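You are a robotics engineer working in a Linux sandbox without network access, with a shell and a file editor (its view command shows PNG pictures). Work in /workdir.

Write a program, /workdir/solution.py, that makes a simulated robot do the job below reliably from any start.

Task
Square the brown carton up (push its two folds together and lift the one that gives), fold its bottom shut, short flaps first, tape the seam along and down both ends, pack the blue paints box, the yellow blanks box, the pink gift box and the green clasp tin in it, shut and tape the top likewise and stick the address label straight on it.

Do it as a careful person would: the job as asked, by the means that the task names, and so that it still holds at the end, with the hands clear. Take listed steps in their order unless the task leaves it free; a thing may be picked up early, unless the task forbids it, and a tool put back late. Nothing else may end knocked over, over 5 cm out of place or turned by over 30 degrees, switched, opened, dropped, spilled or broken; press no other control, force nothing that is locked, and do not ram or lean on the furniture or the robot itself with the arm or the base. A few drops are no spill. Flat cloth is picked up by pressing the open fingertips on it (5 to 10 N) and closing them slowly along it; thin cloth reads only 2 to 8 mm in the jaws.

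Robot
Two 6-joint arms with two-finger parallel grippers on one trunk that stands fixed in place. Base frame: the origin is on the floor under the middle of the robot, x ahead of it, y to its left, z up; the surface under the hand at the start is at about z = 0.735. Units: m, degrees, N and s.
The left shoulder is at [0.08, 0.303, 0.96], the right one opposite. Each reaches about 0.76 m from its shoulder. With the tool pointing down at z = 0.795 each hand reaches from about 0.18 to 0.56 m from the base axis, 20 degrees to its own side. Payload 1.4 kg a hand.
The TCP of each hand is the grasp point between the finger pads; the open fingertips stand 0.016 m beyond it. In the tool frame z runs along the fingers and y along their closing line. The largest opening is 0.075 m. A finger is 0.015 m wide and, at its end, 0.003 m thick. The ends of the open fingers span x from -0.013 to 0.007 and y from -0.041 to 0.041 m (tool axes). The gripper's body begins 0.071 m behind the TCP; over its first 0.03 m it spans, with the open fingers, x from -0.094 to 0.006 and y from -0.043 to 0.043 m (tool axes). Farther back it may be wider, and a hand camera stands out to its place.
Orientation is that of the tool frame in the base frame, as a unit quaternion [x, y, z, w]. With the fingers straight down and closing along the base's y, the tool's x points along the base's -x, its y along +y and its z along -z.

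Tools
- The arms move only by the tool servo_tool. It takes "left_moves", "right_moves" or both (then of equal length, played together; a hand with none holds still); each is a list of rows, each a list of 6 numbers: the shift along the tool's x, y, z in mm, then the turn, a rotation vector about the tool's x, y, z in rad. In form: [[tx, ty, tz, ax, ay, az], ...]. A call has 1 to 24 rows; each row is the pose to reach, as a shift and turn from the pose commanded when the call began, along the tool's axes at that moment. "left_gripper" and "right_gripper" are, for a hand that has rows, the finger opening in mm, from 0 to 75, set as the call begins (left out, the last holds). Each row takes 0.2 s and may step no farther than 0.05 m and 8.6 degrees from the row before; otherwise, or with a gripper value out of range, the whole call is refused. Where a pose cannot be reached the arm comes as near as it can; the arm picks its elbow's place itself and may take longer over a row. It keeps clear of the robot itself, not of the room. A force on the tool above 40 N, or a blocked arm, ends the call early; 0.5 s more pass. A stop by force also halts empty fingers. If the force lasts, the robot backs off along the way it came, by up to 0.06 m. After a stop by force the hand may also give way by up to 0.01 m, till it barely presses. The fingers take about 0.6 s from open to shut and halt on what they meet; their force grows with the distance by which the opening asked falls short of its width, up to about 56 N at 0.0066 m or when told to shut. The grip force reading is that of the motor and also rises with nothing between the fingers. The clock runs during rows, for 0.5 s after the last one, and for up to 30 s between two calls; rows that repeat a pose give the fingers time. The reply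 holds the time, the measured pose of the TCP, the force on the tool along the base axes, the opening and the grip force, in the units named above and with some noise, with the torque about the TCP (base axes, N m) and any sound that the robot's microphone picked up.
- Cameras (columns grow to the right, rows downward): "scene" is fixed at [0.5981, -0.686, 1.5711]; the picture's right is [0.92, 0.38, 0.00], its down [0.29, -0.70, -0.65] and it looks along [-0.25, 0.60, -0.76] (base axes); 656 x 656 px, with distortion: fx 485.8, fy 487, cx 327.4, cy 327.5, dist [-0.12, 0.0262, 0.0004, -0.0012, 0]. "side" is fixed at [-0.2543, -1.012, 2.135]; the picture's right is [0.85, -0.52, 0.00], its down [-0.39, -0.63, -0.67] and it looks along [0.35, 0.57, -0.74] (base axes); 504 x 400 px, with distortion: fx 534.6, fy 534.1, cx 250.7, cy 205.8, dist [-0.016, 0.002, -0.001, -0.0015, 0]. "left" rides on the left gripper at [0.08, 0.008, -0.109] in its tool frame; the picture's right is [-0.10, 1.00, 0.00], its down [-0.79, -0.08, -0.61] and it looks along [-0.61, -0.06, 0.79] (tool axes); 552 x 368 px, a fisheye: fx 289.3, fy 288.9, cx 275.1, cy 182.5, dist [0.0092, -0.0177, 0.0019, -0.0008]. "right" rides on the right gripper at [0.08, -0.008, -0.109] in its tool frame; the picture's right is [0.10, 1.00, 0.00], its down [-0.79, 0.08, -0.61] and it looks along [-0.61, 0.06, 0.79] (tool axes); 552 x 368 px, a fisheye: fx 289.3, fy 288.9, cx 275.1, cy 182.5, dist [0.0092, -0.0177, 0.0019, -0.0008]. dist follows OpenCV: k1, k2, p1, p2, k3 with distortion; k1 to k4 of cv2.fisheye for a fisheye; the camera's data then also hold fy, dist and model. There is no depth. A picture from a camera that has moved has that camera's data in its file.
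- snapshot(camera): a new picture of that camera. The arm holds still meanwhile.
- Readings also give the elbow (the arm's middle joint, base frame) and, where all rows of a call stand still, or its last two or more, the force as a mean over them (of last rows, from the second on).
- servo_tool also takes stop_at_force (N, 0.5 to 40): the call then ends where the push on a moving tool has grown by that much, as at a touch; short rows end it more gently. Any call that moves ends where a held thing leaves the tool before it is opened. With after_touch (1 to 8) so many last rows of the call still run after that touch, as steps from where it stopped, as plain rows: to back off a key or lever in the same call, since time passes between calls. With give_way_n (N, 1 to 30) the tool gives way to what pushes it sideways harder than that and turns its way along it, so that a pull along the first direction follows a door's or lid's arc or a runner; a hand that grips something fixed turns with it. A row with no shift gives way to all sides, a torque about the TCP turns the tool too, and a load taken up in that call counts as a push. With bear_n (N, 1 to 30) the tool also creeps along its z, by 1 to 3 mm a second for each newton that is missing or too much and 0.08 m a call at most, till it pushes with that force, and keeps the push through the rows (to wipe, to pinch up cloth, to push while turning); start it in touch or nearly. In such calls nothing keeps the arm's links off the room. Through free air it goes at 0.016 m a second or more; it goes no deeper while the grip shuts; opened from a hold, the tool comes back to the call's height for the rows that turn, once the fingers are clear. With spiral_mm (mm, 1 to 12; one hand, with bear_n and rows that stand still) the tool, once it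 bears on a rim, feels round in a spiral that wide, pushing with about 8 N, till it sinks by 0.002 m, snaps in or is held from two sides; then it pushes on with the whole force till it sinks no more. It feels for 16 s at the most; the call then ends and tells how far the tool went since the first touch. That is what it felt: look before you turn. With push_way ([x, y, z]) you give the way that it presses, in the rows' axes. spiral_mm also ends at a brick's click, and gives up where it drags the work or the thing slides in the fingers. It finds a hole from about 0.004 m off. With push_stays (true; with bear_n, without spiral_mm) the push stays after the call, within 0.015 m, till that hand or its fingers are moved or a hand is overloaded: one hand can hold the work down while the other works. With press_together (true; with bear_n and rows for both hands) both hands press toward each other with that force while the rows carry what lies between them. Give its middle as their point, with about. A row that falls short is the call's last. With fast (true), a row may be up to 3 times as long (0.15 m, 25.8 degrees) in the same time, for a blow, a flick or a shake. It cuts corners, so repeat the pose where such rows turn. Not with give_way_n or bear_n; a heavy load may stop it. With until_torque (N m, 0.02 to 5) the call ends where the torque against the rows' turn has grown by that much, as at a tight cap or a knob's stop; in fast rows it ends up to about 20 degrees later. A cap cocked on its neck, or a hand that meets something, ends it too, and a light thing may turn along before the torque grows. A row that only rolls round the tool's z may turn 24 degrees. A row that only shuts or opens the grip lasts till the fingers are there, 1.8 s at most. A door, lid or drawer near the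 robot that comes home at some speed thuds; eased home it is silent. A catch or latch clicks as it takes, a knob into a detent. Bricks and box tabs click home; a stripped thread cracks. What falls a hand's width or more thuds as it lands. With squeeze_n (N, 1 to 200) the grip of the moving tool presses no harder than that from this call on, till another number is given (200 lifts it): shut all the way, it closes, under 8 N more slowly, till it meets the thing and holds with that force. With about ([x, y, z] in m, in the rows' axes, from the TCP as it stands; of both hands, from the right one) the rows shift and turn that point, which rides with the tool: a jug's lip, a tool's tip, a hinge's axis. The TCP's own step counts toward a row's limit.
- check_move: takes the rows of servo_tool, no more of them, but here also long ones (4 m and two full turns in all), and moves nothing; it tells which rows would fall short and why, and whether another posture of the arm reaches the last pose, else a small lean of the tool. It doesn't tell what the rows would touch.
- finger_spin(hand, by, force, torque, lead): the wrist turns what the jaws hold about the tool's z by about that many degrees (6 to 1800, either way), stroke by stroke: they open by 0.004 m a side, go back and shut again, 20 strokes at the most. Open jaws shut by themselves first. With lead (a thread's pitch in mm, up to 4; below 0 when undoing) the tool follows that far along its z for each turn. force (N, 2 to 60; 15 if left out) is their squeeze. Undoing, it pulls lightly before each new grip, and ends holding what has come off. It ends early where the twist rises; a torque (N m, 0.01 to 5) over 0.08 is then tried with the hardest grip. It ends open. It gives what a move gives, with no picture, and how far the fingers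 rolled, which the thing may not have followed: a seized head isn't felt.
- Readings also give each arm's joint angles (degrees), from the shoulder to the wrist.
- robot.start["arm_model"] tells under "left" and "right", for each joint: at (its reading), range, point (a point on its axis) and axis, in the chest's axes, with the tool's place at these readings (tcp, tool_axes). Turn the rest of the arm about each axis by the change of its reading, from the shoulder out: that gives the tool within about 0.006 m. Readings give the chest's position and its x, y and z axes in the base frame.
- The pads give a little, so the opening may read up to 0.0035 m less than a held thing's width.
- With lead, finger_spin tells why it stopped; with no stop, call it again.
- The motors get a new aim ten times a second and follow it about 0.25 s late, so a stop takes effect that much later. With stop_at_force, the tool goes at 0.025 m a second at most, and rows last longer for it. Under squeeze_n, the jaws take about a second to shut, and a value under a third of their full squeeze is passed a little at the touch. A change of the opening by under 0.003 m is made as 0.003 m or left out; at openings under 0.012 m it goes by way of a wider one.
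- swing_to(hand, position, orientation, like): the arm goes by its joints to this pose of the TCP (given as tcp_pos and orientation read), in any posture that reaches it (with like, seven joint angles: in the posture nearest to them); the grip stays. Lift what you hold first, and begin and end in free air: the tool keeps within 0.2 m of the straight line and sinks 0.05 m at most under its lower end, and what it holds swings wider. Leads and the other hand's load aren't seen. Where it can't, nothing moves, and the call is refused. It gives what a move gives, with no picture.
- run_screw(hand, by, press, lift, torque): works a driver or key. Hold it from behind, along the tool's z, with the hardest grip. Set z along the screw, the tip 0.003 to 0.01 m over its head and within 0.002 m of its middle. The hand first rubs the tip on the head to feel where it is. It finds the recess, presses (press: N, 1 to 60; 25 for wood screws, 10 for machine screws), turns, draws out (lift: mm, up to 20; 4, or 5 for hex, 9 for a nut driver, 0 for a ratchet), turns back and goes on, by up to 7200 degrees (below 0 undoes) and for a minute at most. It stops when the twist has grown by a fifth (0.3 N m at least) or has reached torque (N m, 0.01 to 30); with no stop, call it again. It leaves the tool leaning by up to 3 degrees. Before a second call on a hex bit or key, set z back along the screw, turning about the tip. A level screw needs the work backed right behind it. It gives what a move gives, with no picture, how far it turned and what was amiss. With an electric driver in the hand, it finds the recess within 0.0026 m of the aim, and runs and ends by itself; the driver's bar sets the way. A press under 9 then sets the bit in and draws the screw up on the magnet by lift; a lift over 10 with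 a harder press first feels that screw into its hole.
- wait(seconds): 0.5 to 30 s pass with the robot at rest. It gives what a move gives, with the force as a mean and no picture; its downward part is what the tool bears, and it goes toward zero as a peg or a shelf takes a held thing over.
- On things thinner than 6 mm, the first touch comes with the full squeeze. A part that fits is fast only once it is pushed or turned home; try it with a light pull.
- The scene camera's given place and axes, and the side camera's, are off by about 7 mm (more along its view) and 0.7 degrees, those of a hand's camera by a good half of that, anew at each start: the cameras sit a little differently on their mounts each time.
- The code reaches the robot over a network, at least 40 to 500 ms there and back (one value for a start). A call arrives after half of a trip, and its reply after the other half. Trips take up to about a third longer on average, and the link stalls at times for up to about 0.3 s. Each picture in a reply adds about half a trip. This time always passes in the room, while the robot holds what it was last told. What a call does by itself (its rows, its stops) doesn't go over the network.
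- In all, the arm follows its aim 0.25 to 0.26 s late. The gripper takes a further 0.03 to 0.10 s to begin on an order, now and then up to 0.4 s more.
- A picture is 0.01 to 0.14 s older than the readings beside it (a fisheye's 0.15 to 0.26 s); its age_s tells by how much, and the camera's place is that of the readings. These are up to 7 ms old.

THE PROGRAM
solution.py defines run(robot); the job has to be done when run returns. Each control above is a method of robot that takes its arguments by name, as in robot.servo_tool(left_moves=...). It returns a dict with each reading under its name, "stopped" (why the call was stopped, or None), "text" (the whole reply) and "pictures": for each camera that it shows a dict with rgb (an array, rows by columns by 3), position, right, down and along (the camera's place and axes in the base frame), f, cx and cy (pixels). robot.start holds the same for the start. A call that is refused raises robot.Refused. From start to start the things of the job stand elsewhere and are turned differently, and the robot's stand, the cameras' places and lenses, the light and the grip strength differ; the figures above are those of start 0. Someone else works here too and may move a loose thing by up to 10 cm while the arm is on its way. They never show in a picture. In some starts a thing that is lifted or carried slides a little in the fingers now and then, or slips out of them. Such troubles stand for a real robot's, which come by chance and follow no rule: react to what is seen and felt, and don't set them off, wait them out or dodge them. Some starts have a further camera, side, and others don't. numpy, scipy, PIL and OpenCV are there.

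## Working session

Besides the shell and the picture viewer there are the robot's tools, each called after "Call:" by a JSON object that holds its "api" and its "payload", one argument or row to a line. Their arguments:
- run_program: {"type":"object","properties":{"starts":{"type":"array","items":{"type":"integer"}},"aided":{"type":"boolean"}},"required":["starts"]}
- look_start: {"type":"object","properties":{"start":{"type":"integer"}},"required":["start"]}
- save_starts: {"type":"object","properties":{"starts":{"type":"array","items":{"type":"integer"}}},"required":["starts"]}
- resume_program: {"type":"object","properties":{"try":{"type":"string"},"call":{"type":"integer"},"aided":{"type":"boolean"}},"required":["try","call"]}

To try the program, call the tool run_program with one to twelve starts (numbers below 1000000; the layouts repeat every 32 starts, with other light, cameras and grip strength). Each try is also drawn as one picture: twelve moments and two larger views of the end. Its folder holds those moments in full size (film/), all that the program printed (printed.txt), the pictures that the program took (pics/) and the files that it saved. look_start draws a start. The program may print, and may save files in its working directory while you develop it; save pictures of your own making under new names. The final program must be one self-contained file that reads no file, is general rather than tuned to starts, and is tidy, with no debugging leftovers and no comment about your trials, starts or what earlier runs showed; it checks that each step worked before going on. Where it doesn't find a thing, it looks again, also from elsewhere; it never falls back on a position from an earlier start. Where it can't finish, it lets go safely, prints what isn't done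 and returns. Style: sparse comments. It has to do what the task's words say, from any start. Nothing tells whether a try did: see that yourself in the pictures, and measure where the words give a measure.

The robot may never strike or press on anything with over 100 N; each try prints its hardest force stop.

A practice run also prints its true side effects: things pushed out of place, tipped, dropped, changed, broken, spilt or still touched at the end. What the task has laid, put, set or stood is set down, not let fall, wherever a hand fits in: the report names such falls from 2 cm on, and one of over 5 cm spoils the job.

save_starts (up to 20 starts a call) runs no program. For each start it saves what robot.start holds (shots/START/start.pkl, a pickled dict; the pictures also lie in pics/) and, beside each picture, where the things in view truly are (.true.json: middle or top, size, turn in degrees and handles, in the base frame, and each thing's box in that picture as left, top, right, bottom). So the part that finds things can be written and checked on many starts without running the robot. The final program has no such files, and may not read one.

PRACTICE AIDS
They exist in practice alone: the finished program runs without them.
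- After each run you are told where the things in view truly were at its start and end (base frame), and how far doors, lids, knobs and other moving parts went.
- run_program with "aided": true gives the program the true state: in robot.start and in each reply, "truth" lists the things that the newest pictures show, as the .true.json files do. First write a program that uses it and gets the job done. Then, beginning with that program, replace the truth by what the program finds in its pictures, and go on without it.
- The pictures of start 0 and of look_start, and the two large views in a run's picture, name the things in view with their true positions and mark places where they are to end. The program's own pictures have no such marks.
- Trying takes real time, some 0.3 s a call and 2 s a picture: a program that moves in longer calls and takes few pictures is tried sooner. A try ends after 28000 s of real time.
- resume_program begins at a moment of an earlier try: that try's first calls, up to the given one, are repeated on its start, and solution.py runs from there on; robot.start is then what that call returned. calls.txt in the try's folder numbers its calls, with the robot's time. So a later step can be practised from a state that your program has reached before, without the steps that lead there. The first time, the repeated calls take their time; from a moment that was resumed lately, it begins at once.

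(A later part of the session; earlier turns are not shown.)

```bash
cd /workdir && cat dev/seal.py
```

```text
from setup import *

TOP, ROLLER_RADIUS, SEAM_SPAN, LONG_RADIUS = 0.053, 0.012, 0.042, 0.057
END = HALF_LONG + CARD / 2
# A folded long flap that nothing holds springs back to less than this angle.
SPRUNG = 66


def hinge(B, wall):
    """The frame of an upper flap's crease, x outward and z up, by the heading of its wall in the carton's frame."""
    return B @ frame(R=rz(wall)) @ frame((HALF_SHORT, 0, 0.051) if wall % 180 else (HALF_LONG, 0, 0.047))


def on_flap(H, angle, radius, along, gap):
    return at(H, ry(-angle) @ vec(gap, along, radius))


def inward(H, angle):
    return -H[:3, :3] @ ry(-angle)[:, 0]


def on_short(B, arm, angle, gap=0.003, radius=None):
    H = hinge(B, 90 - 90 * arm.side)
    R = ry(np.interp(angle, (130, 150, 172), (25, 8, -10))) @ down(-90 * arm.side, 5 * (arm.side < 0))
    radius = radius or np.interp(angle, (45, 120, 150), (0.06, 0.05, 0.058))
    return arm.within(tip(on_flap(H, angle, radius, 0.025 * arm.side, gap), H[:3, :3] @ R), 1)


def on_near(B, angle, gap=0.002):
    H = hinge(B, 90)
    return tip(on_flap(H, angle, LONG_RADIUS, 0.012, gap), H[:3, :3] @ down(180, np.interp(angle, (0, 90), (70, 45))))


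def round_far(B, angle, ahead=0):
    return tip(on_flap(hinge(B, -90), angle, 0.05, 0.068, 0), B[:3, :3] @ rx(-angle - ahead) @ down(180, 55))


def on_far(B, angle):
    return tip(on_flap(hinge(B, -90), angle, LONG_RADIUS, 0.068, 0.002), B[:3, :3] @ down(180, 55), TIP + (0, 0.025, 0))


def on_seam(B, lean=30):
    return B @ tip((0.07, 0, TOP), down(180, lean))


def gun_at(B, x, z, tilt):
    """The tape gun with its roller at x along the seam and z over it, and its handle tilted up from the way ahead."""
    return B @ frame((x, 0, TOP + z), ry(180 - tilt) @ rx(-90)) @ frame(-ROLLER)


def on_wall(middle, outward, arm, reach):
    """The shut fingertips against the wall that faces the heading outward."""
    n = rz(outward)[:, 0]
    return arm.within(tip(middle + n * reach, turn(np.cross(UP, n), 18) @ down(outward - 90 * arm.side + 15 * (arm.side < 0), 35)))


class Sealing(Setup):
    """Shutting and taping the flaps that are uppermost."""

    def turn_carton(self, yaw):
        """Clasp the standing carton by two fingertips, turn it towards a heading as far as the hands go and centre it on the bench."""
        B = self.box
        now = heading(B[:3, 0])
        axis = wrap(now - 95, 90) + 95
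        half = (HALF_SHORT if round((now - axis) / 90) % 2 else HALF_LONG) + 0.005
        by = np.clip(wrap(yaw - now + 120) - 120, 42 - axis, 140 - axis)
        to = frame((*self.bench[:2, 3], B[2, 3]), rz(now + by))

        def clasp(s, gap=0.0, high=0.0):
            middle = up(blend(B, to, s), 0.03 + high)[:3, 3]
            return {arm: on_wall(middle, axis + s * by + 90 - 90 * arm.side, arm, half + gap) for arm in self.arms}

        def squeeze(s, force):
            return {arm: -arm.side * force * rz(axis + s * by)[:, 0] for arm in self.arms}

        self.travel(clasp(0, 0.03, 0.06), {arm: 0 for arm in self.arms})
        self.move(clasp(0, 0.02))
        self.move(clasp(0), step=0.006, push=squeeze(0, 1))
        self.bear(squeeze(0, 5))
        self.tell('clasp', *self.arms)  #dbg
        n = 1 + int(abs(by) / 31)
        for k in range(n):
            way = [clasp(s) for s in (k + np.arange(1, 5) / 4) / n]
            self.move({arm: [poses[arm] for poses in way] for arm in self.arms}, step=0.015, swing=9, push=squeeze((k + 1) / n, 5))
            self.place_carton(blend(B, to, (k + 1) / n), self.upper, self.lower)
        self.tell('turned', *self.arms)  #dbg
        self.bear(squeeze(1, 0))
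        self.move(clasp(1, 0.02))
        self.move(clasp(1, 0.03, 0.06))

    def set_straight(self, yaw, slack=1.0):
        """Bring the standing carton to the bench with this heading."""
        for _ in range(7):
            B = self.see_carton()
            if abs(wrap(heading(B[:3, 0]) - yaw)) < 7 * slack and apart(up(self.bench, B[2, 3] - TABLE), B)[0] < 0.02 * slack:
                return B
            self.turn_carton(yaw)
        raise Failure('the carton does not turn')

    def spread_long(self):
        """Bend the long flaps outward from inside, for if they lean in they block the short ones."""
        (L, R), B = self.arms, self.set_straight(SEAM)

        def inside(angle, high=0.0):
            return {arm: arm.within(tip(on_flap(hinge(B, -90 * arm.side), angle, LONG_RADIUS, 0, -0.005) + high * UP,
                                        B[:3, :3] @ down(85 + 90 * arm.side, 55))) for arm in self.arms}

        clear = np.clip(max(self.upper[2:]) + 20, 22, 40)
        self.travel(inside(clear, 0.05), {L: 0, R: 0})
        self.move(inside(clear), step=0.015)
        self.move(inside(-5), step=0.008)
        for force in (2, 3.5, 5, 6.5, 8):
            self.move(inside(-18), step=0.008, rows=2, push={arm: -arm.side * force * B[:3, 1] for arm in self.arms})
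            self.tell(('spread', force), L, R)  #dbg
            if (L.lag - R.lag) @ B[:3, 1] < 0.004:
                break
        self.move(inside(10), step=0.012, push={L: NONE, R: NONE})
        self.move(inside(10, 0.05))
        self.place_carton(B, (*self.upper[:2], -2, -2), self.lower)

    def shut_short(self, limit):
        """Fold both short flaps in beyond level, so that they stay; limit is how far the goods let the right one go."""
        self.spread_long()
        B, arms = self.see_carton(loose=6), self.arms
        first = {arm: min(angle, 75) for arm, angle in zip(arms, self.upper)}
        self.travel({arm: arm.within(up(on_short(B, arm, first[arm], 0.025), 0.03)) for arm in arms}, {arm: 0 for arm in arms})
        self.move({arm: on_short(B, arm, first[arm], 0.025) for arm in arms})
        self.settle(*arms)
        for angles, force in (((0, 15, 30, 45), 2), ((60, 75, 90), 2.5), ((105, 120, 135), 3), ((150,), 4.5), ((172,), 4.5)):
            ways = {arm: np.clip(angles, first[arm], most) for arm, most in zip(arms, (172, limit))}
            self.move({arm: [on_short(B, arm, a) for a in way] for arm, way in ways.items()}, step=0.01,
                      push={arm: force * inward(hinge(B, 90 - 90 * arm.side), way[-1]) for arm, way in ways.items()})
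            self.tell(angles[-1], *arms)  #dbg
            if max(np.linalg.norm(arm.lag) for arm in arms) > 0.03:
                raise Failure('a short flap does not go down')
        self.move({arm: on_short(B, arm, 110, radius=0.05) for arm in arms}, step=0.015, push={arm: NONE for arm in arms})
        self.move({arm: on_short(B, arm, 80, 0.085, 0.03) for arm in arms})
        self.shear = np.clip(self.shear, -2, 2)
        self.see_carton((94, np.interp(limit, (112, 172), (62, 94)), *self.upper[2:]), 6)

    def twist_far(self, B, start, push):
        """Break the crease of the pinched far flap by turning the hand, and hold it half folded."""
        self.move({self.L: [round_far(B, a, 3) for a in np.linspace(min(start + 10, 55), 55, 5)] + [round_far(B, 38)]},
                  step=0.008, swing=5, push={self.L: push})
        self.tell('twist', self.L)  #dbg

    def fold(self, arm, H, pose, angle, force, brace):
        """Push a long flap over, square to its face and as hard as it takes, and hold it down; the other hand keeps the carton in place."""
        other, radius = self.other(arm), LONG_RADIUS
        rest = other.lag
        for _ in range(14):
            aim, way = min(angle + 18, 90), inward(H, angle + np.interp(angle, (15, 50), (-5, 9)))
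            ahead = at(pose(angle), arm.contact) + way * np.radians(aim - angle) * LONG_RADIUS
            push = force * way + np.clip(np.interp(angle, (30, 60), (70, 300)) * (LONG_RADIUS - radius), -3, 3) * inward(H, angle - 90)
            self.move({arm: tip(ahead, pose(aim)[:3, :3], arm.contact), other: other.goal}, step=0.008, rows=2,
                      push={arm: push, other: push * (-1, -1, 0) - brace * UP})
            x, _, z = at(inv(H), arm.touch - (other.lag - rest) * (1, 1, 0))
            angle, radius = np.degrees(np.arctan2(-x, z)), np.hypot(x, z)
            self.tell((round(force, 1), round(angle), round(radius * 1000)), arm, other)  #dbg
            force = np.clip(force + np.clip((aim - angle - 5) / 6, -2, 2), 2, 11)
            if radius < 0.025 or angle > 76 and radius < 0.066:
                break
        if radius < 0.025 or angle < 66:
            raise Failure('a long flap does not go down')
        flat = shifted(pose(90), (arm.touch - at(pose(90), arm.contact)) * (1, 1, 0))
        self.move({arm: flat, other: other.goal}, rows=2, push={arm: -12 * UP, other: -brace * UP})
        self.tell('flat', arm, other)  #dbg
        if abs(arm.lag[2]) > 0.018:
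            raise Failure('a long flap does not go down')

    def press_far(self, B, angle):
        """Press the half folded far flap down with one finger, while the right hand holds the near one."""
        L, R = self.arms
        L.contact = TIP + (0, 0.025, 0)
        self.move({L: on_far(B, 30), R: R.goal}, swing=5, push={L: NONE, R: -12 * UP}, jaws={L: 0.05})
        B = self.see_carton((90, 90, 90, max(28, angle - 5)), 4, shift=0.025, least=0.45)
        self.fold(L, hinge(B, -90), lambda angle: on_far(B, angle), 30, 3, 12)
        if L.lag[2] > 0.007:
            # The flap's edge may be resting on the right hand's fingertips.
            self.move({L: L.goal, R: shifted(R.goal, 0.012 * B[:3, 1])}, rows=4, push={L: -11 * UP - B[:3, 1], R: 3.5 * B[:3, 1] - 11 * UP})
            self.move({L: L.goal, R: shifted(R.goal, R.lag * (1, 1, 0))}, rows=2, push={L: -11 * UP, R: -12 * UP})
            self.tell('room', L, R)  #dbg
        L.contact = TIP
        return B

    def shut_long(self, packed):
        """Fold the long flaps down, the near one against the pinched far one, and leave the left hand holding the seam."""
        L, R = self.arms
        B = self.see_carton(loose=6)
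        near, far = np.clip(self.upper[2:], -15, 52)
        pinning = R.within(B @ tip((-0.065, 0.02, 0.042), down(0, 45)))
        self.travel({L: L.within(round_far(B, far) @ frame((0, 0, -0.065))), R: R.within(up(pinning, 0.075)) if packed else on_near(B, near, 0.025)},
                    {L: 0.05 if far < 25 else 0.03, R: 0 if packed else 0.07})
        self.settle(L, R)
        self.move({L: round_far(B, far), R: pinning if packed else R.goal}, step=0.012, push={R: -3 * UP * packed})
        self.grip(L, 0, rows=3)
        self.tell('pinch', L, R)  #dbg
        if not 0.0012 < L.width < 0.006:
            raise Failure('the far flap is not pinched')
        if packed:
            self.twist_far(B, far, -3 * UP)
            self.move({R: R.within(up(pinning, 0.033) @ frame((0, 0, -0.07)))}, push={R: NONE})
            self.place_carton(B, (90, 90, near, 38), self.lower)
            self.travel({R: on_near(B, near, 0.025)}, {R: 0.07})
        self.move({R: on_near(B, near)}, step=0.008)
        self.fold(R, hinge(B, 90), lambda angle: on_near(B, angle), near, 4 if near < 20 else 2, 1.5)
        if not packed:
            self.twist_far(B, far, -UP)
        B = self.press_far(B, far)
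        self.move({L: on_seam(B, 55)}, rows=3, push={L: -10 * UP}, jaws={L: SEAM_SPAN})
        self.move({L: L.goal, R: R.goal}, rows=3, push={L: -13 * UP, R: NONE})
        self.move({R: shifted(R.goal, (-0.02, -0.1, 0.06))})

    def hold_seam(self):
        """Press the long flaps down, one under each finger of the left hand, once their creases are broken."""
        L, T = self.L, on_seam(self.box)
        self.travel({L: up(T, 0.06)}, {L: 0.066})
        self.move({L: up(T, 0.018)}, step=0.008, push={L: -2 * UP})
        self.move({L: T}, rows=5, jaws={L: SEAM_SPAN}, push={L: -9 * UP})

    def lay_strip(self, stop):
        """Roll tape up the right end and along the seam to x = stop, and cut it; the left hand holds the carton until the roller nears it."""
        (L, R), B = self.arms, self.box
        X, wall, held = B[:3, 0], -END - ROLLER_RADIUS, L.goal

        def roll(x, z, tilt=112, along=0.0, lift=0.0, **options):
            goals, push = {R: gun_at(B, x, z, tilt) @ R.hold}, {R: along * X + lift * UP}
            if L.push.any():
                goals[L], push[L] = held, -along * X - 16 * UP
            self.heard = ''
            self.move(goals, push=push, **options)
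            self.tell_gun(B, (x, z, tilt, along, lift))  #dbg
            return at(inv(B), R.touch) - TOP * UP

        self.travel({R: gun_at(B, wall - 0.04, 0.02, 115) @ R.hold})
        roll(wall - 0.03, -0.045)
        for depth in (0, 0.008, 0.016, 0.024, 0.032):
            off = roll(wall + depth, -0.045, along=1, step=0.008, rows=2)[0] - wall
            if R.pressing @ X > 1.3:
                break
        else:
            raise Failure('the roller does not meet the carton')
        lever = np.cross(R.pose[:3, 2], R.touch - R.pose[:3, 3]) @ X
        self.load(R, 'gun', R.hold @ frame(R=rz(np.degrees(off / lever))))
        roll(wall - 0.006, -0.056, rows=2)
        roll(wall, -0.052, along=2, rows=2)
        roll(wall, -0.046, along=5.5, lift=0.5, rows=3)
        roll(wall, -0.012, along=5.5, lift=0.5, step=0.007)
        if 'rip' not in self.heard:
            roll(wall - 0.03, -0.012)
            raise Failure('the tape does not take hold')
        for z in (0.002, 0.008, 0.015, 0.023, 0.032):
            if roll(wall + 0.002, z, along=3.5, lift=0.5, step=0.005)[0] > wall + 0.011:
                break
        else:
            raise Failure('the roller does not get over the edge')
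        x = max(at(inv(B), R.touch)[0], -0.1)
        roll(x, ROLLER_RADIUS, along=0.5, lift=-2, step=0.008)
        roll(x + 0.005, ROLLER_RADIUS, along=0.5, lift=-5.5, rows=2)
        roll(-0.02, ROLLER_RADIUS, 100, 0.5, -5.5, step=0.009)
        laid = 'rip' in self.heard
        if stop > -0.02:
            self.bear({L: NONE}, rows=3)
            self.move({L: L.within(shifted(L.goal, 0.09 * X + 0.04 * UP))})
            self.stand_aside(at(B, TOP * UP)[None], [L])
            roll(stop, ROLLER_RADIUS, 90, 0.5, -5.5, step=0.009)
        roll(stop + 0.003, ROLLER_RADIUS, 115, lift=-3)
        roll(stop + 0.003, ROLLER_RADIUS, 126, lift=-3)
        roll(stop - 0.02, 0.09, 110)
        if not laid:
            raise Failure('the tape does not run')

    def tell_gun(self, B, what):  #dbg
        say(self.robot.n, 'roll', vec(*what) * (1000, 1000, 1, 1, 1), 'at', ((at(inv(B), self.R.touch) - TOP * UP) * 1000).round(0), 'P', (self.R.pressing @ B[:3, :3]).round(1), self.heard, self.robot.gun(self.R, B))  #dbg

    def tape_end(self, stop, packed=False):
        """Lay one strip from the right end, after shutting the long flaps if they stand open."""
        self.park_gun()
        shut = self.see_flaps()
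        self.set_straight(SEAM, 1.6)
        if min(self.upper[2:]) < 38:
            self.shut_long(packed)
        else:
            self.hold_seam()
        self.move({self.L: on_seam(self.box)}, rows=3, push={self.L: -16 * UP})
        self.tell('hold', self.L)  #dbg
        self.place_carton(self.box, SHUT, self.lower)
        if abs(self.L.lag[2]) > 0.012 or not (shut or self.held_shut()):
            raise Failure('the long flaps are not shut')
        self.see_carton(shift=0.02, least=0.45)
        self.spot = self.park
        self.take(self.R, 'gun', FOR_TAPING)
        self.checkpoint('gun')  #dbg
        self.lay_strip(stop)
        self.park_gun()
        if self.L.push.any():
            self.bear({self.L: NONE})
            self.move({self.L: up(self.L.goal, 0.04)})
        if not self.see_flaps():
            raise Failure('the tape does not hold the flaps')
        if not self.taped(stop):
            raise Failure('the tape does not cover the seam')
        self.rub_down([self.box @ frame((x, 0, TOP)) for x in (-0.082, -0.092, -0.102)], 0.026)

    def taped(self, stop):
        """Whether the fixed cameras show tape over the seam as far as x = stop, and down the right end if that faces them."""
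        pics, across = self.overview(), (-0.058, 0.058, -0.006, 0.006)
        seam, end = grid(np.linspace(-0.098, stop, 12), across, TOP), grid(TOP - vec(0.015, 0.022, 0.029), across, -END)[..., ::-1]
        for P, outward, least in ((at(self.box, seam), UP, 0.05), (at(self.box, end), -self.box[:3, 0], 0.015)):
            verdicts = []
            for pic in pics:
                sight = pic.T[:3, 3] - P[0, 0]
                shown = pic.shows(P.reshape(-1, 3)).reshape(-1, 4).all(1) & (unit(sight) @ outward > 0.25)
                depth = np.linalg.norm(sample(pic.chroma, pic.pixel(P)), axis=2)[shown]
                gain = depth[:, 2:].min(1) - depth[:, :2].min(1)
                say('  tape', (gain * 100).round())  #dbg
                verdicts += [np.mean(gain > least) > 0.6] if len(gain) > 2 else []
            if verdicts and not any(verdicts):
                return False
        return True

    def rub_down(self, spots, width):
        """Press the right hand's fingertips on these spots, one after another."""
        R = self.R
        poses = [R.within(spot @ tip(NONE, down(0, 35))) for spot in spots]
        if apart(R.goal, poses[0])[0] > 0.1:
            self.travel({R: R.within(up(poses[0], 0.04))}, {R: width})
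        for T in poses:
            self.move({R: [up(T, 0.012), T]}, step=0.012, jaws={R: width})
            self.bear({R: -6 * UP})
            self.move({R: up(T, 0.012)}, rows=2, push={R: NONE})
        self.move({R: R.within(up(R.goal, 0.03))})

    def flap_fits(self, pics, shift, reaches=(9, 6, 4, 3, 2.5)):
        """The standing carton with each long flap as it was or sprung back; in the last fit they are folded farthest."""
        shape, fits = carton_shape(lambda x: planar(x, self.box[2, 3]), self.lower), []
        for near, far in itertools.product(*[(45, 90) if angle > SPRUNG else (0, 45) for angle in self.upper[2:]]):
            x = np.r_[self.box[:2, 3], heading(self.box[:3, 0]), self.shear, self.upper[:2], near, far]
            x = seek(pics, shape, x, shift, np.arange(-3, 4) * shift * 100)
            for k in (6, 7):
                angles = (90,) if x[k] == 90 else x[k] + np.arange(-20, 21, 8)
                x = max((np.r_[x[:k], angle, x[k + 1:]] for angle in angles), key=lambda x: likeness(pics, shape, x))
            fits.append(Fit(pics, shape, x, (0.03, 0.03, 10, 2, 5, 5, 5, 5), reaches))
        say('  flaps', *['%d,%d:%.2f/%d' % (*f.x[6:], f.support, f.count) for f in fits])  #dbg
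        return fits

    def see_flaps(self):
        """Find the standing carton and tell whether its long flaps stay shut."""
        self.stand_aside(filling(self.space['carton'])[:, :3], self.arms)
        x = max(self.flap_fits(self.overview(), 0.06), key=lambda fit: fit.support + (fit.count - np.abs(fit.x[4:] - self.upper).sum()) / 2000).x
        self.place_carton(planar(x, self.box[2, 3]), x[4:], self.lower)
        self.see_carton(loose=5)
        shut = min(self.upper[2:]) > SPRUNG
        if shut:
            self.place_carton(self.box, SHUT, self.lower)
        return shut

    def held_shut(self):
        """Whether the hands' cameras show both long flaps lying flat."""
        supports = sum(vec(*(fit.support for fit in self.flap_fits([self.look(arm.name)], 0.03, (14, 9, 6, 4, 3, 2.5)))) for arm in self.arms)
        return supports[-1] > supports.max() - 0.18

    def seal(self, packed):
        """Shut the flaps that are uppermost and tape them with two strips that overlap, one from each end."""
        self.attempt(self.shut_short, 112 if packed else 172, tries=4)
        self.checkpoint('short')  #dbg
        self.attempt(self.tape_end, 0.055, packed, tries=4)
        self.checkpoint('strip')  #dbg
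        self.attempt(self.set_straight, SEAM - 180)
        self.place_carton(self.box @ frame(R=rz(180)), SHUT, self.lower)
        self.checkpoint('round')  #dbg
        self.attempt(self.tape_end, -0.02, tries=4)
```

```bash
cd /workdir && cat dev/work.py dev/hands.py
```

```text
from seal import *

FLOOR = 0.0085
# For each turn of the carton about its seam, the height of its middle.
POSTURES = {180: 0.127, -90: 0.077, 90: 0.077, 0: 0.053}
# Where each of the goods enters the carton and where it ends: x, x, y, z, and its tilt away from the wall.
STOWAGE = {'blue': (-0.035, -0.058, 0.037, FLOOR, 15), 'yellow': (-0.04, -0.062, -0.037, FLOOR, -15),
           'pink': (-0.04, -0.06, -0.03, FLOOR + GOODS['yellow'][2], -8), 'green': (0.025, 0.024, 0.028, FLOOR, 6)}
LABEL_SIDE = -0.029
ON_CARTON = frame((0, LABEL_SIDE, TOP), rz(180))
LABEL = Shape([('white', [(*p, 0) for p in oblong(-0.057, 0.057, -0.038, 0.038)])])


def on_end(pivot, yaw, arm, gap):
    """One corner of the shut fingertips against an end wall, so that the carton can swing about it."""
    R = rz(yaw + 90 - 90 * arm.side)
    return tip(pivot + R[:, 0] * (END + 0.003 + gap), R @ rx(-30 * arm.side) @ down(180, 40, -120 * arm.side))


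class Job(Sealing):
    """Turning the carton over, packing and labelling it."""

    def see_posture(self):
        """How the carton with its shut bottom is turned about its seam, and its place."""
        x = np.r_[self.box[:2, 3], heading(self.box[:3, 0]), 0, OPEN]
        self.stand_aside(filling(self.space['carton'])[:, :3], self.arms)
        pics, fits = self.overview(), []
        for roll, high in POSTURES.items():
            shape = carton_shape(lambda x, T=frame(high * UP, rx(roll)): planar(x) @ T, SHUT)
            fit = Fit(pics, shape, seek(pics, shape, x, 0.08, range(-24, 25, 8)), (0.03, 0.03, 10, 0, 4, 4, 4, 4), (9, 6, 4, 3, 2.5))
            fits.append((fit.count * fit.support, roll, fit, shape))
        _, roll, fit, shape = max(fits, key=lambda f: f[0])
        say('postures', [(f[1], round(f[0])) for f in fits]); self.robot.judge_carton(pics, shape, fit)  #dbg
        if fit.support < 0.6:
            raise Failure('the carton is not as it should be')
        self.place_carton(planar(fit.x) @ frame(POSTURES[roll] * UP, rx(roll)), fit.x[4:], SHUT)
        return roll, fit.x[:3]

    def swing(self, pivot, high, low, yaw):
        """Hang the carton between two fingertips at a pivot, let it swing round and set it down on the bench."""
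        def clasp(p, yaw, gap=0.0):
            return {arm: on_end(p, yaw, arm, gap) for arm in self.arms}

        def squeeze(yaw, force):
            return {arm: -arm.side * force * rz(yaw)[:, 0] for arm in self.arms}

        now, spot = heading(self.box[:3, 0]), self.bench[:3, 3]
        self.travel(clasp(pivot, now, 0.022), {arm: 0 for arm in self.arms})
        self.settle(*self.arms)
        self.move(clasp(pivot, now), step=0.006, push=squeeze(now, 1))
        self.bear(squeeze(now, 6))
        self.tell('clasp', *self.arms)  #dbg
        self.space['carton'] = [(frame(spot + 0.09 * UP, rz(yaw)), (0.112, 0.13, 0.09))]
        self.move(clasp(spot + (high - 0.03) * UP, 98), step=0.012, push=squeeze(98, 6))
        self.move(clasp(spot + high * UP, 98), step=0.008)
        self.move(clasp(spot + high * UP, yaw), rows=8, push=squeeze(yaw, 6))
        self.tell('hung', *self.arms)  #dbg
        self.move(clasp(spot + low * UP, yaw), step=0.009)
        self.tell('down', *self.arms)  #dbg
        self.bear(squeeze(yaw, 0))
        self.move(clasp(spot + low * UP, yaw, 0.022))
        self.box = frame(spot, rz(yaw))

    def turn_upright(self):
        for _ in range(6):
            roll, x = self.see_posture()
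            if roll == 0:
                return
            if roll == 180:
                self.swing(at(planar(x), (0, 0.05, 0.121)), 0.205, 0.128, 98)
            else:
                self.swing(at(planar(x), (0, -0.032 * np.sign(roll), 0.075)), 0.14, 0.084, SEAM)
        raise Failure('the carton does not turn over')

    def fetch(self, name):
        """Take one of the goods as it has to be held for packing, moving it first if that cannot be done where it is."""
        for _ in range(4):
            self.check_on(name)
            hold = self.onward_hold(name, self.seen[name])
            if hold is not None:
                return self.take(self.packer(name), name, hold)
            if not self.restage(name, self.turning):
                self.slide(name)
        raise Failure(f'the {WORDS[name]} cannot be taken')

    def lies_inside(self, name):
        """Whether the packing hand's camera shows one of the goods in the carton, from where it is or from above."""
        arm = self.packer(name)
        points = at(self.box, grid(np.arange(-0.105, 0.106, 0.005), np.arange(-0.07, 0.071, 0.005)))
        for again in (False, True):
            pic = self.peer(arm, self.box[:3, 3]) if again else self.look(arm.name)
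            if pic:
                match, blue = (from_above([pic], tint, points)[0].astype(np.float32) for tint in (name, 'blue'))
                if name == 'yellow':
                    match *= 1 - cv2.dilate(blue, np.ones((5, 5)))
                say('  inside', name, match.sum())  #dbg
                if match.sum() > 16:
                    return True
        return False

    def stow(self, name):
        arm = self.packer(name)
        if not arm.held:
            if name not in self.space and self.lies_inside(name):
                return
            self.find_again(name)
            self.fetch(name)
        F, (entry, x, y, z, tilt) = up(self.see_carton(loose=4), TABLE - self.box[2, 3]), STOWAGE[name]
        facing = heading(-arm.hold[:3, 0])
        hold = frame(R=rz(90 + 90 * arm.side - facing + wrap(facing, 180) * (name != 'green'))) @ arm.hold

        def pose(x, y, z, share=1.0, margin=0):
            return arm.within(F @ frame((x, y, z), rx(tilt * share)) @ hold, margin)

        z += 0.025 * abs(np.sin(np.radians(tilt)))
        way = [pose(entry, 0, 0.215, 0, 6), pose(entry, 0.6 * y, 0.137, 0.6, 4), pose(x + 0.002, y, 0.097, 1, 2)]
        self.travel({arm: way[0]})
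        self.settle(arm)
        self.move({arm: way[1:]}, step=0.015)
        self.settle(arm)
        self.tell('in', arm)  #dbg
        self.move({arm: [pose(x + 0.002, y, z + 0.01), pose(x, y, z - 0.002)]}, step=0.011)
        self.tell('set', arm)  #dbg
        if arm.lag[2] > 0.017 or np.hypot(*arm.lag[:2]) > 0.025:
            self.move({arm: way[::-1]}, step=0.02)
            raise Failure(f'the {WORDS[name]} does not go in')
        self.unload(arm)
        self.grip(arm, arm.width + 0.011, rows=3)
        self.move({arm: [pose(x + 0.002, y, z + 0.03), *way[::-1]]}, step=0.02)
        self.tell('out', arm)  #dbg
        if not self.lies_inside(name):
            raise Failure(f'the {WORDS[name]} is not in the carton')

    def pack(self):
        self.attempt(self.set_straight, SEAM)
        for name in STOWAGE:
            self.stand_aside(filling(self.space['carton'])[:, :3], [self.other(self.packer(name))])
            self.attempt(self.stow, name, tries=4)
            self.checkpoint(name)  #dbg

    def return_gun(self):
        if 'gun' in self.home:
            self.attempt(self.move_gun, self.home['gun'], tries=4)

    def peel_label(self, pinches):
        """Pinch the label's free end, deeper at each try, and lift it off the feeder; gives the hold."""
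        L, deep = self.L, next(pinches)
        self.check_on('label')
        A, roomy = planar(self.seen['label'], TABLE + LABEL_HIGH), self.roomy(L, 0.026, ('label',))
        holds = [tip((deep - 0.057, 0, 0), down(yaw, lean, -90)) for lean in (65, 72, 57, 50) for yaw in (0, 12, -12, 24, -24)]
        hold = next((h for h in holds if all(roomy(A @ h @ frame((0, 0, -back)), 3, 0.01) for back in (0, 0.06))), holds[0])
        self.travel({L: A @ hold @ frame((0, 0, -0.06))}, {L: 0.026})
        self.settle(L)
        pics, shape = [self.look(L.name)], SHAPES['label'].posed(lambda x: planar(x, TABLE + x[3]))
        starts = [seek(pics, shape, np.r_[self.seen['label'], z], 0.025, (-6, 0, 6)) for z in np.linspace(-0.02, 0.02, 9)]
        fit = Fit(pics, shape, max(starts, key=lambda x: likeness(pics, shape, x)), (0.01, 0.01, 5, 0.01), (14, 9, 6, 4, 3, 2.5))
        say('  close', self.seen['label'], fit.x, fit.support, fit.count, fit.shown)  #dbg
        if fit.support < 0.55:
            self.stand_aside(A[None, :3, 3], [L])
            self.search('label')
            raise Failure('the label is not where it was')
        A = planar(fit.x, TABLE + LABEL_HIGH + fit.x[3])
        self.move({L: A @ hold @ frame((0, 0, -0.03))}, step=0.015)
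        self.settle(L)
        self.move({L: [up(A @ hold, -0.002), up(A @ hold, -0.022 * hold[2, 2])]}, step=0.008, rows=2)
        self.grip(L, 0, rows=6)
        self.tell(('label', L.width), L)  #dbg
        self.move({L: up(A @ hold, 0.025)}, step=0.006)
        self.move({L: L.within(up(A @ hold @ frame((0, 0, -0.02)), 0.07))}, step=0.012)
        self.travel({L: up(self.box @ ON_CARTON @ hold, 0.08)})
        spots = grid(np.linspace(-0.045, 0.045, 7), np.linspace(-0.028, 0.028, 5), LABEL_HIGH)
        white, shown = from_above(self.overview(), 'white', at(planar(self.seen['label']), spots))
        say('  feeder', white.mean(), shown.mean())  #dbg
        if white.sum() > 0.6 * max(shown.sum(), 8):
            raise Failure('the label is still on the feeder')
        return hold

    def stick_label(self):
        L, R = self.arms
        self.attempt(self.set_straight, SEAM)
        hold = self.attempt(self.peel_label, iter((0.012, 0.015, 0.018, 0.02)), tries=4)
        self.checkpoint('peeled')  #dbg
        B = self.box
        A = B @ ON_CARTON

        def dab(x, high=0.0):
            return R.within(B @ tip((x, LABEL_SIDE, TOP + high), down(0, 35)))

        self.settle(L)
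        self.move({L: [up(A @ hold, 0.04), up(A @ hold, 0.006)]}, step=0.008)
        self.travel({R: dab(-0.04, 0.04)}, {R: 0.036})
        for x in (-0.04, -0.005):
            self.move({R: [dab(x, 0.015), dab(x)]}, step=0.01, push={R: NONE})
            self.bear({R: -6 * UP})
        self.grip(L, 0.008, rows=3)
        self.move({L: shifted(L.goal, 0.05 * B[:3, 0])}, step=0.008)
        self.move({L: L.within(shifted(L.goal, 0.04 * B[:3, 0] + 0.055 * UP))})
        self.stand_aside(at(B, TOP * UP)[None], [L])
        self.move({R: up(R.goal, 0.012)}, rows=2, push={R: NONE})
        for width, xs in ((0.056, (0.02, 0.046, -0.02, -0.046)), (0.016, (-0.046, -0.015, 0.015, 0.046))):
            self.rub_down([B @ frame((x, LABEL_SIDE, TOP)) for x in xs], width)
        self.stand_aside(at(B, TOP * UP)[None], [R])
        self.see_label()

    def see_label(self):
        """Make sure that the label lies on the carton, and straight."""
        B = self.see_carton()
        pics, shape = self.overview(), LABEL.posed(lambda x: planar(x, B[2, 3] + TOP))
        x = seek(pics, shape, np.r_[(B @ ON_CARTON)[:2, 3], heading(B[:3, 0])], 0.03, range(-16, 17, 4))
        fit = Fit(pics, shape, x, (0.02, 0.02, 10))
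        say('  label', at(inv(B), (*fit.x[:2], 0))[:2], wrap(fit.x[2] - heading(B[:3, 0]), 180), fit.support, fit.count, fit.shown)  #dbg
        if fit.support < 0.5 or abs(wrap(fit.x[2] - heading(B[:3, 0]), 180)) > 8:
            raise Failure('the label is not straight on the carton')

    def stand_bottom_up(self):
        self.attempt(self.drag_flat)
        self.attempt(self.square_up, tries=4)

    def steps(self):
        return (('finding the things', lambda: self.attempt(self.get_bearings)),
                ('making room', self.clear_table),
                ('squaring the carton', self.stand_bottom_up),
                ('shutting and taping the bottom', lambda: self.seal(False)),
                ('turning the carton upright', lambda: self.attempt(self.turn_upright)),
                ('packing', self.pack),
                ('shutting and taping the top', lambda: self.seal(True)),
                ('putting the tape gun back', self.return_gun),
                ('labelling', self.stick_label))

    def give_up(self):
        """Put down what is held, return the tape gun and draw the hands back, as far as that can be done."""
        def put_back(arm):
            if arm.held in GOODS:
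                self.put(arm, self.seen[arm.held])

        def draw_back():
            self.stand_aside(vec(0.45, 0, TABLE)[None], self.arms)

        self.withdraw(self.arms)
        for step, *args in ((put_back, self.L), (put_back, self.R), (self.return_gun,), (draw_back,)):
            with contextlib.suppress(Failure):
                self.attempt(step, *args, tries=1)


def run(robot):
    robot = Spy(robot)  #dbg
    job = Job(robot)
    steps = job.steps()
    for k, (what, step) in enumerate(steps):
        say('#####', what, robot.n)  #dbg
        try:
            step()
        except (Failure, ValueError, robot.Refused) as trouble:
            say('FAILED', what, trouble, traceback.format_exc())  #dbg
            print(f'Stopped because {trouble}. Not done: ' + '; '.join(what for what, _ in steps[k:]) + '.')
            job.give_up()
            return
        keep(job, what)  #dbg
    print('The carton is packed, sealed and labelled.')
from eyes import *

GRIP_WIDTH = {'gun': 0.022, **{tint: size[1] for tint, size in GOODS.items()}}
HEIGHT = {'gun': 0.043, **{tint: size[2] for tint, size in GOODS.items()}}
BY_HANDLE = [tip((-0.114, -0.0274, 0.007 + lean / 9000), down(0, lean)) for lean in (0, 15, 28)]
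FOR_TAPING = frame((-0.089, -0.0274, 0.023), down(180))
ROLLER = vec(0.105, -0.0594, 0.029)
PACKING_LEANS, ANY_LEANS = {'blue': 30, 'yellow': 30, 'pink': 30, 'green': 10}, (10, 0, 20, 30, -12, 38, -25)


def holds(name, leans):
    """Tool poses in the frame of a thing."""
    if name == 'gun':
        return BY_HANDLE + [tip((-0.092, -0.0274, 0.009), down(180, lean)) for lean in (0, -20, 20)]
    turns = range(0, 360, 20 if name == 'green' else 180)
    return [tip((0, 0, 0.009 + abs(lean) / 7000), down(yaw, lean)) for lean in leans for yaw in turns]


def alike(a, b):
    return np.hypot(*(a - b)[:2]) < 0.02 and abs(wrap(a[2] - b[2])) < 8


class Hands(Eyes):
    """Picking things up and putting them down."""

    def attempt(self, step, *args, tries=3, arms=None):
        for left in reversed(range(tries)):
            try:
                return step(*args)
            except (Failure, ValueError, self.robot.Refused) as trouble:
                say('!!', step.__name__, args[:1], trouble); say(traceback.format_exc()[-500:])  #dbg
                self.withdraw(arms or self.arms)
                if not left:
                    raise Failure(str(trouble))

    def withdraw(self, arms):
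        """Stop pushing, let go of what is only pinched and draw the hands back a little."""
        for arm in arms:
            if arm.held and arm.width < arm.span - 0.012:
                self.unload(arm)
            arm.contact = arm.contact if arm.held else TIP
            try:
                self.move({arm: arm.goal}, push={arm: NONE}, rows=3, jaws=None if arm.held else {arm: max(arm.width + 0.012, 0.03)})
                if self.space.ruler()(arm.balls()) < 0.03:
                    self.move({arm: arm.within(up(arm.goal if arm.held else arm.goal @ frame((0, 0, -0.04)), 0.03))}, step=0.015)
            except (Failure, self.robot.Refused):
                pass

    def load(self, arm, name, hold):
        arm.held, arm.hold, arm.span = name, hold, arm.width
        arm.cargo = placed(inv(hold), filling([(frame(middle), half) for middle, half in BULK[name]]))
        arm.weight, heavy, contact = (4.6, (-0.017, -0.014, 0.029), ROLLER) if name == 'gun' else (0.8, (0, 0, 0.017), NONE)
        arm.heavy, arm.contact = at(inv(hold), heavy), at(inv(hold), contact)

    def unload(self, arm):
        arm.held, arm.weight, arm.cargo, arm.contact = None, 0.0, Arm.cargo, TIP

    def graspable(self, arm, name):
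        """A test of whether the hand can come down to a tool pose on this thing."""
        roomy = self.roomy(arm, GRIP_WIDTH[name] + 0.022, (name, 'flat'))
        return lambda T: roomy(T, 3, 0.004) and roomy(arm.within(up(T, 0.08)), 1, 0.015) and arm.room(up(T, 0.035)) > -1

    def find_again(self, name):
        """Look for a thing that has slipped from the fingers, and lay it flat if it has tumbled."""
        for _ in range(4):
            if name in self.space or self.packer(name).held == name:
                return
            self.stand_aside(TABLE_TOP, [arm for arm in self.arms if not arm.held and not arm.push.any()])
            lie = self.search(name, lies=LIES[name])
            if lie is not FLAT:
                del self.space[name]
                self.lay_flat(name, lie)
        raise Failure(f'the {WORDS[name]} does not lie flat')

    def righting(self, name, lie):
        """A grasp and hold for a thing that has tumbled, and a spot and pose that turn it as far back as the table lets the hand go."""
        arm, G, (middle, half) = self.packer(name), planar(self.seen[name]) @ lie, BULK[name][0]
        roomy, rest, p = self.roomy(arm, 0.06), bulk_of(name, self.seen[name], lie)[1:], at(G, middle)
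        p[2] = max(TABLE + 0.025, p[2] + (np.abs(G[2, :3]) @ half - (0.016 if name == 'green' else 0.004)) * (name in GOODS))

        def usable(T, room, gap):
            return roomy(T, room, gap) and roomy(T @ frame((0, 0, -0.06)), 0, gap) and arm.room(arm.within(up(T, 0.07))) > 0

        # A thing that is taken a little askew turns square to the jaws as they shut.
        grasps = [(T @ frame(R=rx(askew)), inv(G) @ T) for askew in (0, 15, -15, 30, -30) for lean in (*ANY_LEANS, 50) for way in (90, -90)
                  for axis in range(3) if half[axis] < 0.028 and abs(G[2, axis]) < 0.2 for T in [frame(p, down(heading(G[:3, axis]) + way, lean))]]
        grasps = [(T, hold) for T, hold in grasps if usable(T, 1, 0.002) and (not rest or clearance(rest, placed(T, hand_balls(0.03))) > 0)]
        test, fingers = self.graspable(arm, name), hand_balls(0.045 if name == 'gun' else 0.055)
        spots = [spot for spot in self.free_spots(name, np.arange(0, 360, 30), self.turning)[:500]
                 if any(test(planar(spot) @ hold) for hold in holds(name, (10, 30)))]
        for tilt, (T, hold) in itertools.product((0, 20, 32, 43, 90), grasps[:10]):
            for axis, over in itertools.product(((1, 0, 0), (-1, 0, 0), (0, 1, 0), (0, -1, 0)), (0, 180)[:1 + (name in GOODS)]):
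                S = frame((*middle[:2], 0)) @ resting(name, turn(axis, tilt) @ rx(over)) @ hold
                for spot in spots if (placed(S, fingers) @ (0, 0, 1, -1)).min() > 0.004 else ():
                    if usable(planar(spot) @ S, 6, 0.01):
                        say('lay flat', name, tilt, arm.angles(T), spot, arm.angles(planar(spot) @ S))  #dbg
                        return T, hold, spot, planar(spot) @ S
        raise Failure(f'the {WORDS[name]} cannot be taken as it lies')

    def lay_flat(self, name, lie):
        arm, (T, hold, self.spot, S) = self.packer(name), self.righting(name, lie)
        self.space[name] = bulk_of(name, self.seen[name], lie)
        try:
            self.travel({arm: T @ frame((0, 0, -0.06))}, {arm: 0.06 if name == 'gun' else 0.072})
        finally:
            del self.space[name]
        self.settle(arm)
        self.move({arm: T}, step=0.012)
        if self.grip(arm, 0, 200 if name == 'gun' else 30, rows=5) < 0.015:
            raise Failure(f'the {WORDS[name]} is not held well')
        self.load(arm, name, hold)
        self.move({arm: arm.within(up(T, 0.07))}, step=0.02)
        self.lower_to(arm, S)
        self.grip(arm, arm.width + 0.018, rows=4)
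        self.move({arm: arm.goal @ frame((0, 0, -0.06))}, step=0.012)
        self.seen[name] = self.spot

    def take(self, arm, name, hold):
        self.find_again(name)
        x, width = self.seen[name], GRIP_WIDTH[name]
        self.travel({arm: arm.within(up(planar(x) @ hold, 0.08))}, {arm: width + 0.024})
        self.settle(arm)
        found = self.note_down(name, self.refit(name, [self.look(arm.name)], x, 0.025), 0.5, 0.3)
        if not found:
            self.stand_aside(vec(*x[:2], TABLE)[None], [arm])
            self.search(name)
        T = planar(self.seen[name]) @ hold
        if not found or not self.roomy(arm, width + 0.02, (name, 'flat'))(T, -1, -0.004):
            raise Failure(f'the {WORDS[name]} is not where it was')
        self.move({arm: arm.within(up(T, 0.052), 0)}, step=0.015)
        self.settle(arm)
        self.move({arm: arm.within(up(T, HEIGHT[name] - 0.022), -1)}, step=0.012)
        if arm.lag[2] > 0.009:
            raise Failure(f'a fingertip came down on the {WORDS[name]}')
        self.move({arm: T}, step=0.012)
        self.grip(arm, 0, 200 if name == 'gun' else 30, rows=4)
        say(self.robot.n, 'took', name, arm.width, arm.lag)  #dbg
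        if not -0.009 < arm.width - width < 0.003:
            raise Failure(f'the {WORDS[name]} is not held well')
        self.load(arm, name, inv(planar(self.seen[name])) @ arm.pose)
        self.home.setdefault(name, self.seen[name])
        del self.space[name]
        self.move({arm: [up(T, 0.02), arm.within(up(T, 0.075))]}, step=0.02)

    def lower_to(self, arm, T):
        """Bring what a hand holds down until the table bears it."""
        self.travel({arm: arm.within(up(T, 0.07))})
        self.move({arm: up(T, 0.02)}, step=0.02)
        self.settle(arm)
        for height in (0.008, 0.002, -0.004, -0.009, -0.014):
            self.move({arm: up(T, height)})
            if arm.pose[2, 3] - arm.goal[2, 3] > 0.004:
                break
        self.unload(arm)
        self.move({arm: up(arm.goal, arm.pose[2, 3] - arm.goal[2, 3])})

    def put(self, arm, x):
        name, T = arm.held, planar(x) @ arm.hold
        self.lower_to(arm, T)
        self.grip(arm, GRIP_WIDTH[name] + 0.024, rows=3)
        self.seen[name], self.space[name] = vec(*x), bulk_of(name, x)
        self.move({arm: [arm.within(up(T, 0.035), 0), arm.within(up(T, 0.08))]})
        self.note_down(name, self.refit(name, [self.look(arm.name)], x, 0.025), 0.5, 0.3)

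    def on_table(self, name, x):
        """Whether all of a thing would be on the table there."""
        P = filling(bulk_of(name, x))
        return P[:, 0].min() > self.near + 0.03 and P[:, 1].min() > self.right + 0.03

    def packer(self, name):
        return self.R if name in ('green', 'gun') else self.L

    def onward_hold(self, name, x, test=None):
        """The hold by which one of the goods goes from there into the carton, or the tape gun to where it is bound."""
        arm = self.packer(name)
        if name == 'gun':
            roomy = self.roomy(arm, 0.042, (name, 'flat'))
            return next((hold for hold in [self.by_handle, *holds(name, ())] if all(roomy(planar(p) @ hold, 0, -0.002) for p in (x, self.bound))), None)
        test = test or self.graspable(arm, name)
        for off in (0, -5, 5):
            usable = [hold for hold in holds(name, [PACKING_LEANS[name] + off]) if test(planar(x) @ hold)]
            if usable:
                return max(usable, key=lambda hold: arm.room(planar(x) @ hold))
        return None

    def free_spots(self, name, turns, reserved):
        """Places for a thing with these turns from the way that its arm faces, the nearest and roomiest first."""
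        arm, x, others, spots = self.packer(name), self.seen[name], self.space.boxes((name,)), []
        period = 360 if max(turns) > 90 else 180
        for p in grid(np.arange(self.near + 0.05, 0.66, 0.03), arm.side * np.arange(0.1, 0.66, 0.03)).reshape(-1, 3):
            facing = heading(p - (0.06, 0.3 * arm.side, 0))
            for yaw in x[2] + wrap(facing + turns - x[2], period) if name != 'green' or period > 180 else x[2:]:
                spot = vec(p[0], p[1], yaw)
                gap = min(clearance(others, filling(bulk_of(name, spot))), clearance(bulk_of(name, spot), reserved) + 0.015)
                if gap > 0.022 and self.on_table(name, spot):
                    away = np.hypot(*(spot - x)[:2]) + abs(wrap(yaw - facing, 180)) / 600 if period < 360 else np.hypot(*(p[:2] - (0.42, 0.35 * arm.side)))
                    spots.append((away - 4 * min(gap, 0.05), spot))
        return [spot for _, spot in sorted(spots, key=lambda s: s[0])]

    def staging(self, name, reserved):
        """A hold and a place to which a thing can be moved so that it is out of the way and easy to take onward."""
        test, best = self.graspable(self.packer(name), name), (None, None)
        usable = [hold for hold in holds(name, ANY_LEANS) if test(planar(self.seen[name]) @ hold)]
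        turns, count = (np.arange(0, 360, 30), 400) if name == 'gun' else (vec(0, 30, -30, 60, -60), 60)
        for spot in self.free_spots(name, turns, reserved)[:count] if usable else ():
            hold = next((hold for hold in usable if test(planar(spot) @ hold)), None)
            if hold is not None and self.onward_hold(name, spot, test) is not None:
                return hold, spot
            if hold is not None and best[0] is None:
                best = hold, spot
        return best

    def slides(self, name):
        """Poses of a fingertip on one of the goods, with shifts that bring it nearer or into the open; the best first."""
        arm, x = self.packer(name), self.seen[name]
        roomy, test, others = self.roomy(arm, 0, (name,)), self.graspable(arm, name), self.space.boxes((name,))
        inward, options = unit(vec(0.06 - x[0], 0.3 * arm.side - x[1], 0)), []
        for aside, far in itertools.product((0, 25, -25, 55, -55, 90, -90), (0.05, 0.09)):
            shift = rz(aside) @ inward * far
            gap = min(clearance(others, filling(bulk_of(name, x + s * shift))) for s in (0.5, 1))
            gain = min(gap, 0.015) * 3000 + 30 * any(test(planar(x + shift) @ hold) for hold in holds(name, ANY_LEANS))
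            for lean, roll, past in itertools.product((20, 35, 45, 55, 65), (0, 90, -90), (0.01, 0, -0.01)):
                T = tip(vec(x[0], x[1], TABLE + GOODS[name][2]) - past * unit(shift), down(heading(-inward), lean, roll))
                if self.on_table(name, x + shift) and all(roomy(shifted(T, d), 0, 0.004) for d in (NONE, shift)):
                    options.append((gain + min(arm.room(T), 6) * 3 - lean / (2 if roll else 1.5) + 100 * shift @ inward + 800 * past, T, shift))
        return [option[1:] for option in sorted(options, key=lambda option: -option[0])]

    def slide(self, name):
        """Slide one of the goods that cannot be grasped where it stands under a fingertip, in another posture if it does not follow."""
        arm, tried = self.packer(name), []
        for _ in range(4):
            x = self.seen[name]
            T, shift = next(((T, shift) for T, shift in self.slides(name) if all(apart(T, S)[1] > 5 for S in tried)), (None, None))
            if T is None:
                break
            tried.append(T)
            say('slide', name, shift, arm.angles(T))  #dbg
            self.travel({arm: arm.within(up(T @ frame((0, 0, -0.04)), 0.035), 1)}, {arm: 0})
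            self.settle(arm)
            self.note_down(name, self.refit(name, [self.look(arm.name)], x, 0.025), 0.5, 0.3)
            x, T = self.seen[name], shifted(T, (self.seen[name] - x) * (1, 1, 0))
            self.move({arm: [arm.within(up(T, 0.03), -1), arm.within(up(T, 0.005), -1)]}, step=0.012)
            self.bear({arm: -8 * UP})
            self.tell('on it', arm)  #dbg
            self.move({arm: shifted(T, shift)}, step=0.012, push={arm: 2 * unit(shift) - 8 * UP})
            self.tell('slid', arm)  #dbg
            self.bear({arm: NONE})
            self.move({arm: arm.within(up(arm.goal, 0.05))})
            self.seen[name], self.space[name] = x + shift, bulk_of(name, x + shift)
            self.stand_aside(vec(*x[:2], TABLE)[None], [arm])
            self.search(name)
            if (self.seen[name] - x)[:2] @ unit(shift)[:2] > 0.02:
                return
        raise Failure(f'the {WORDS[name]} is out of reach')

    def restage(self, name, reserved):
        arm = self.packer(name)
        self.find_again(name)
        hold, spot = (arm.hold, self.spot) if arm.held else self.staging(name, reserved)
        if hold is None:
            return False
        self.spot = spot
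        if not arm.held:
            self.take(arm, name, hold)
        self.put(arm, spot)
        return True
```

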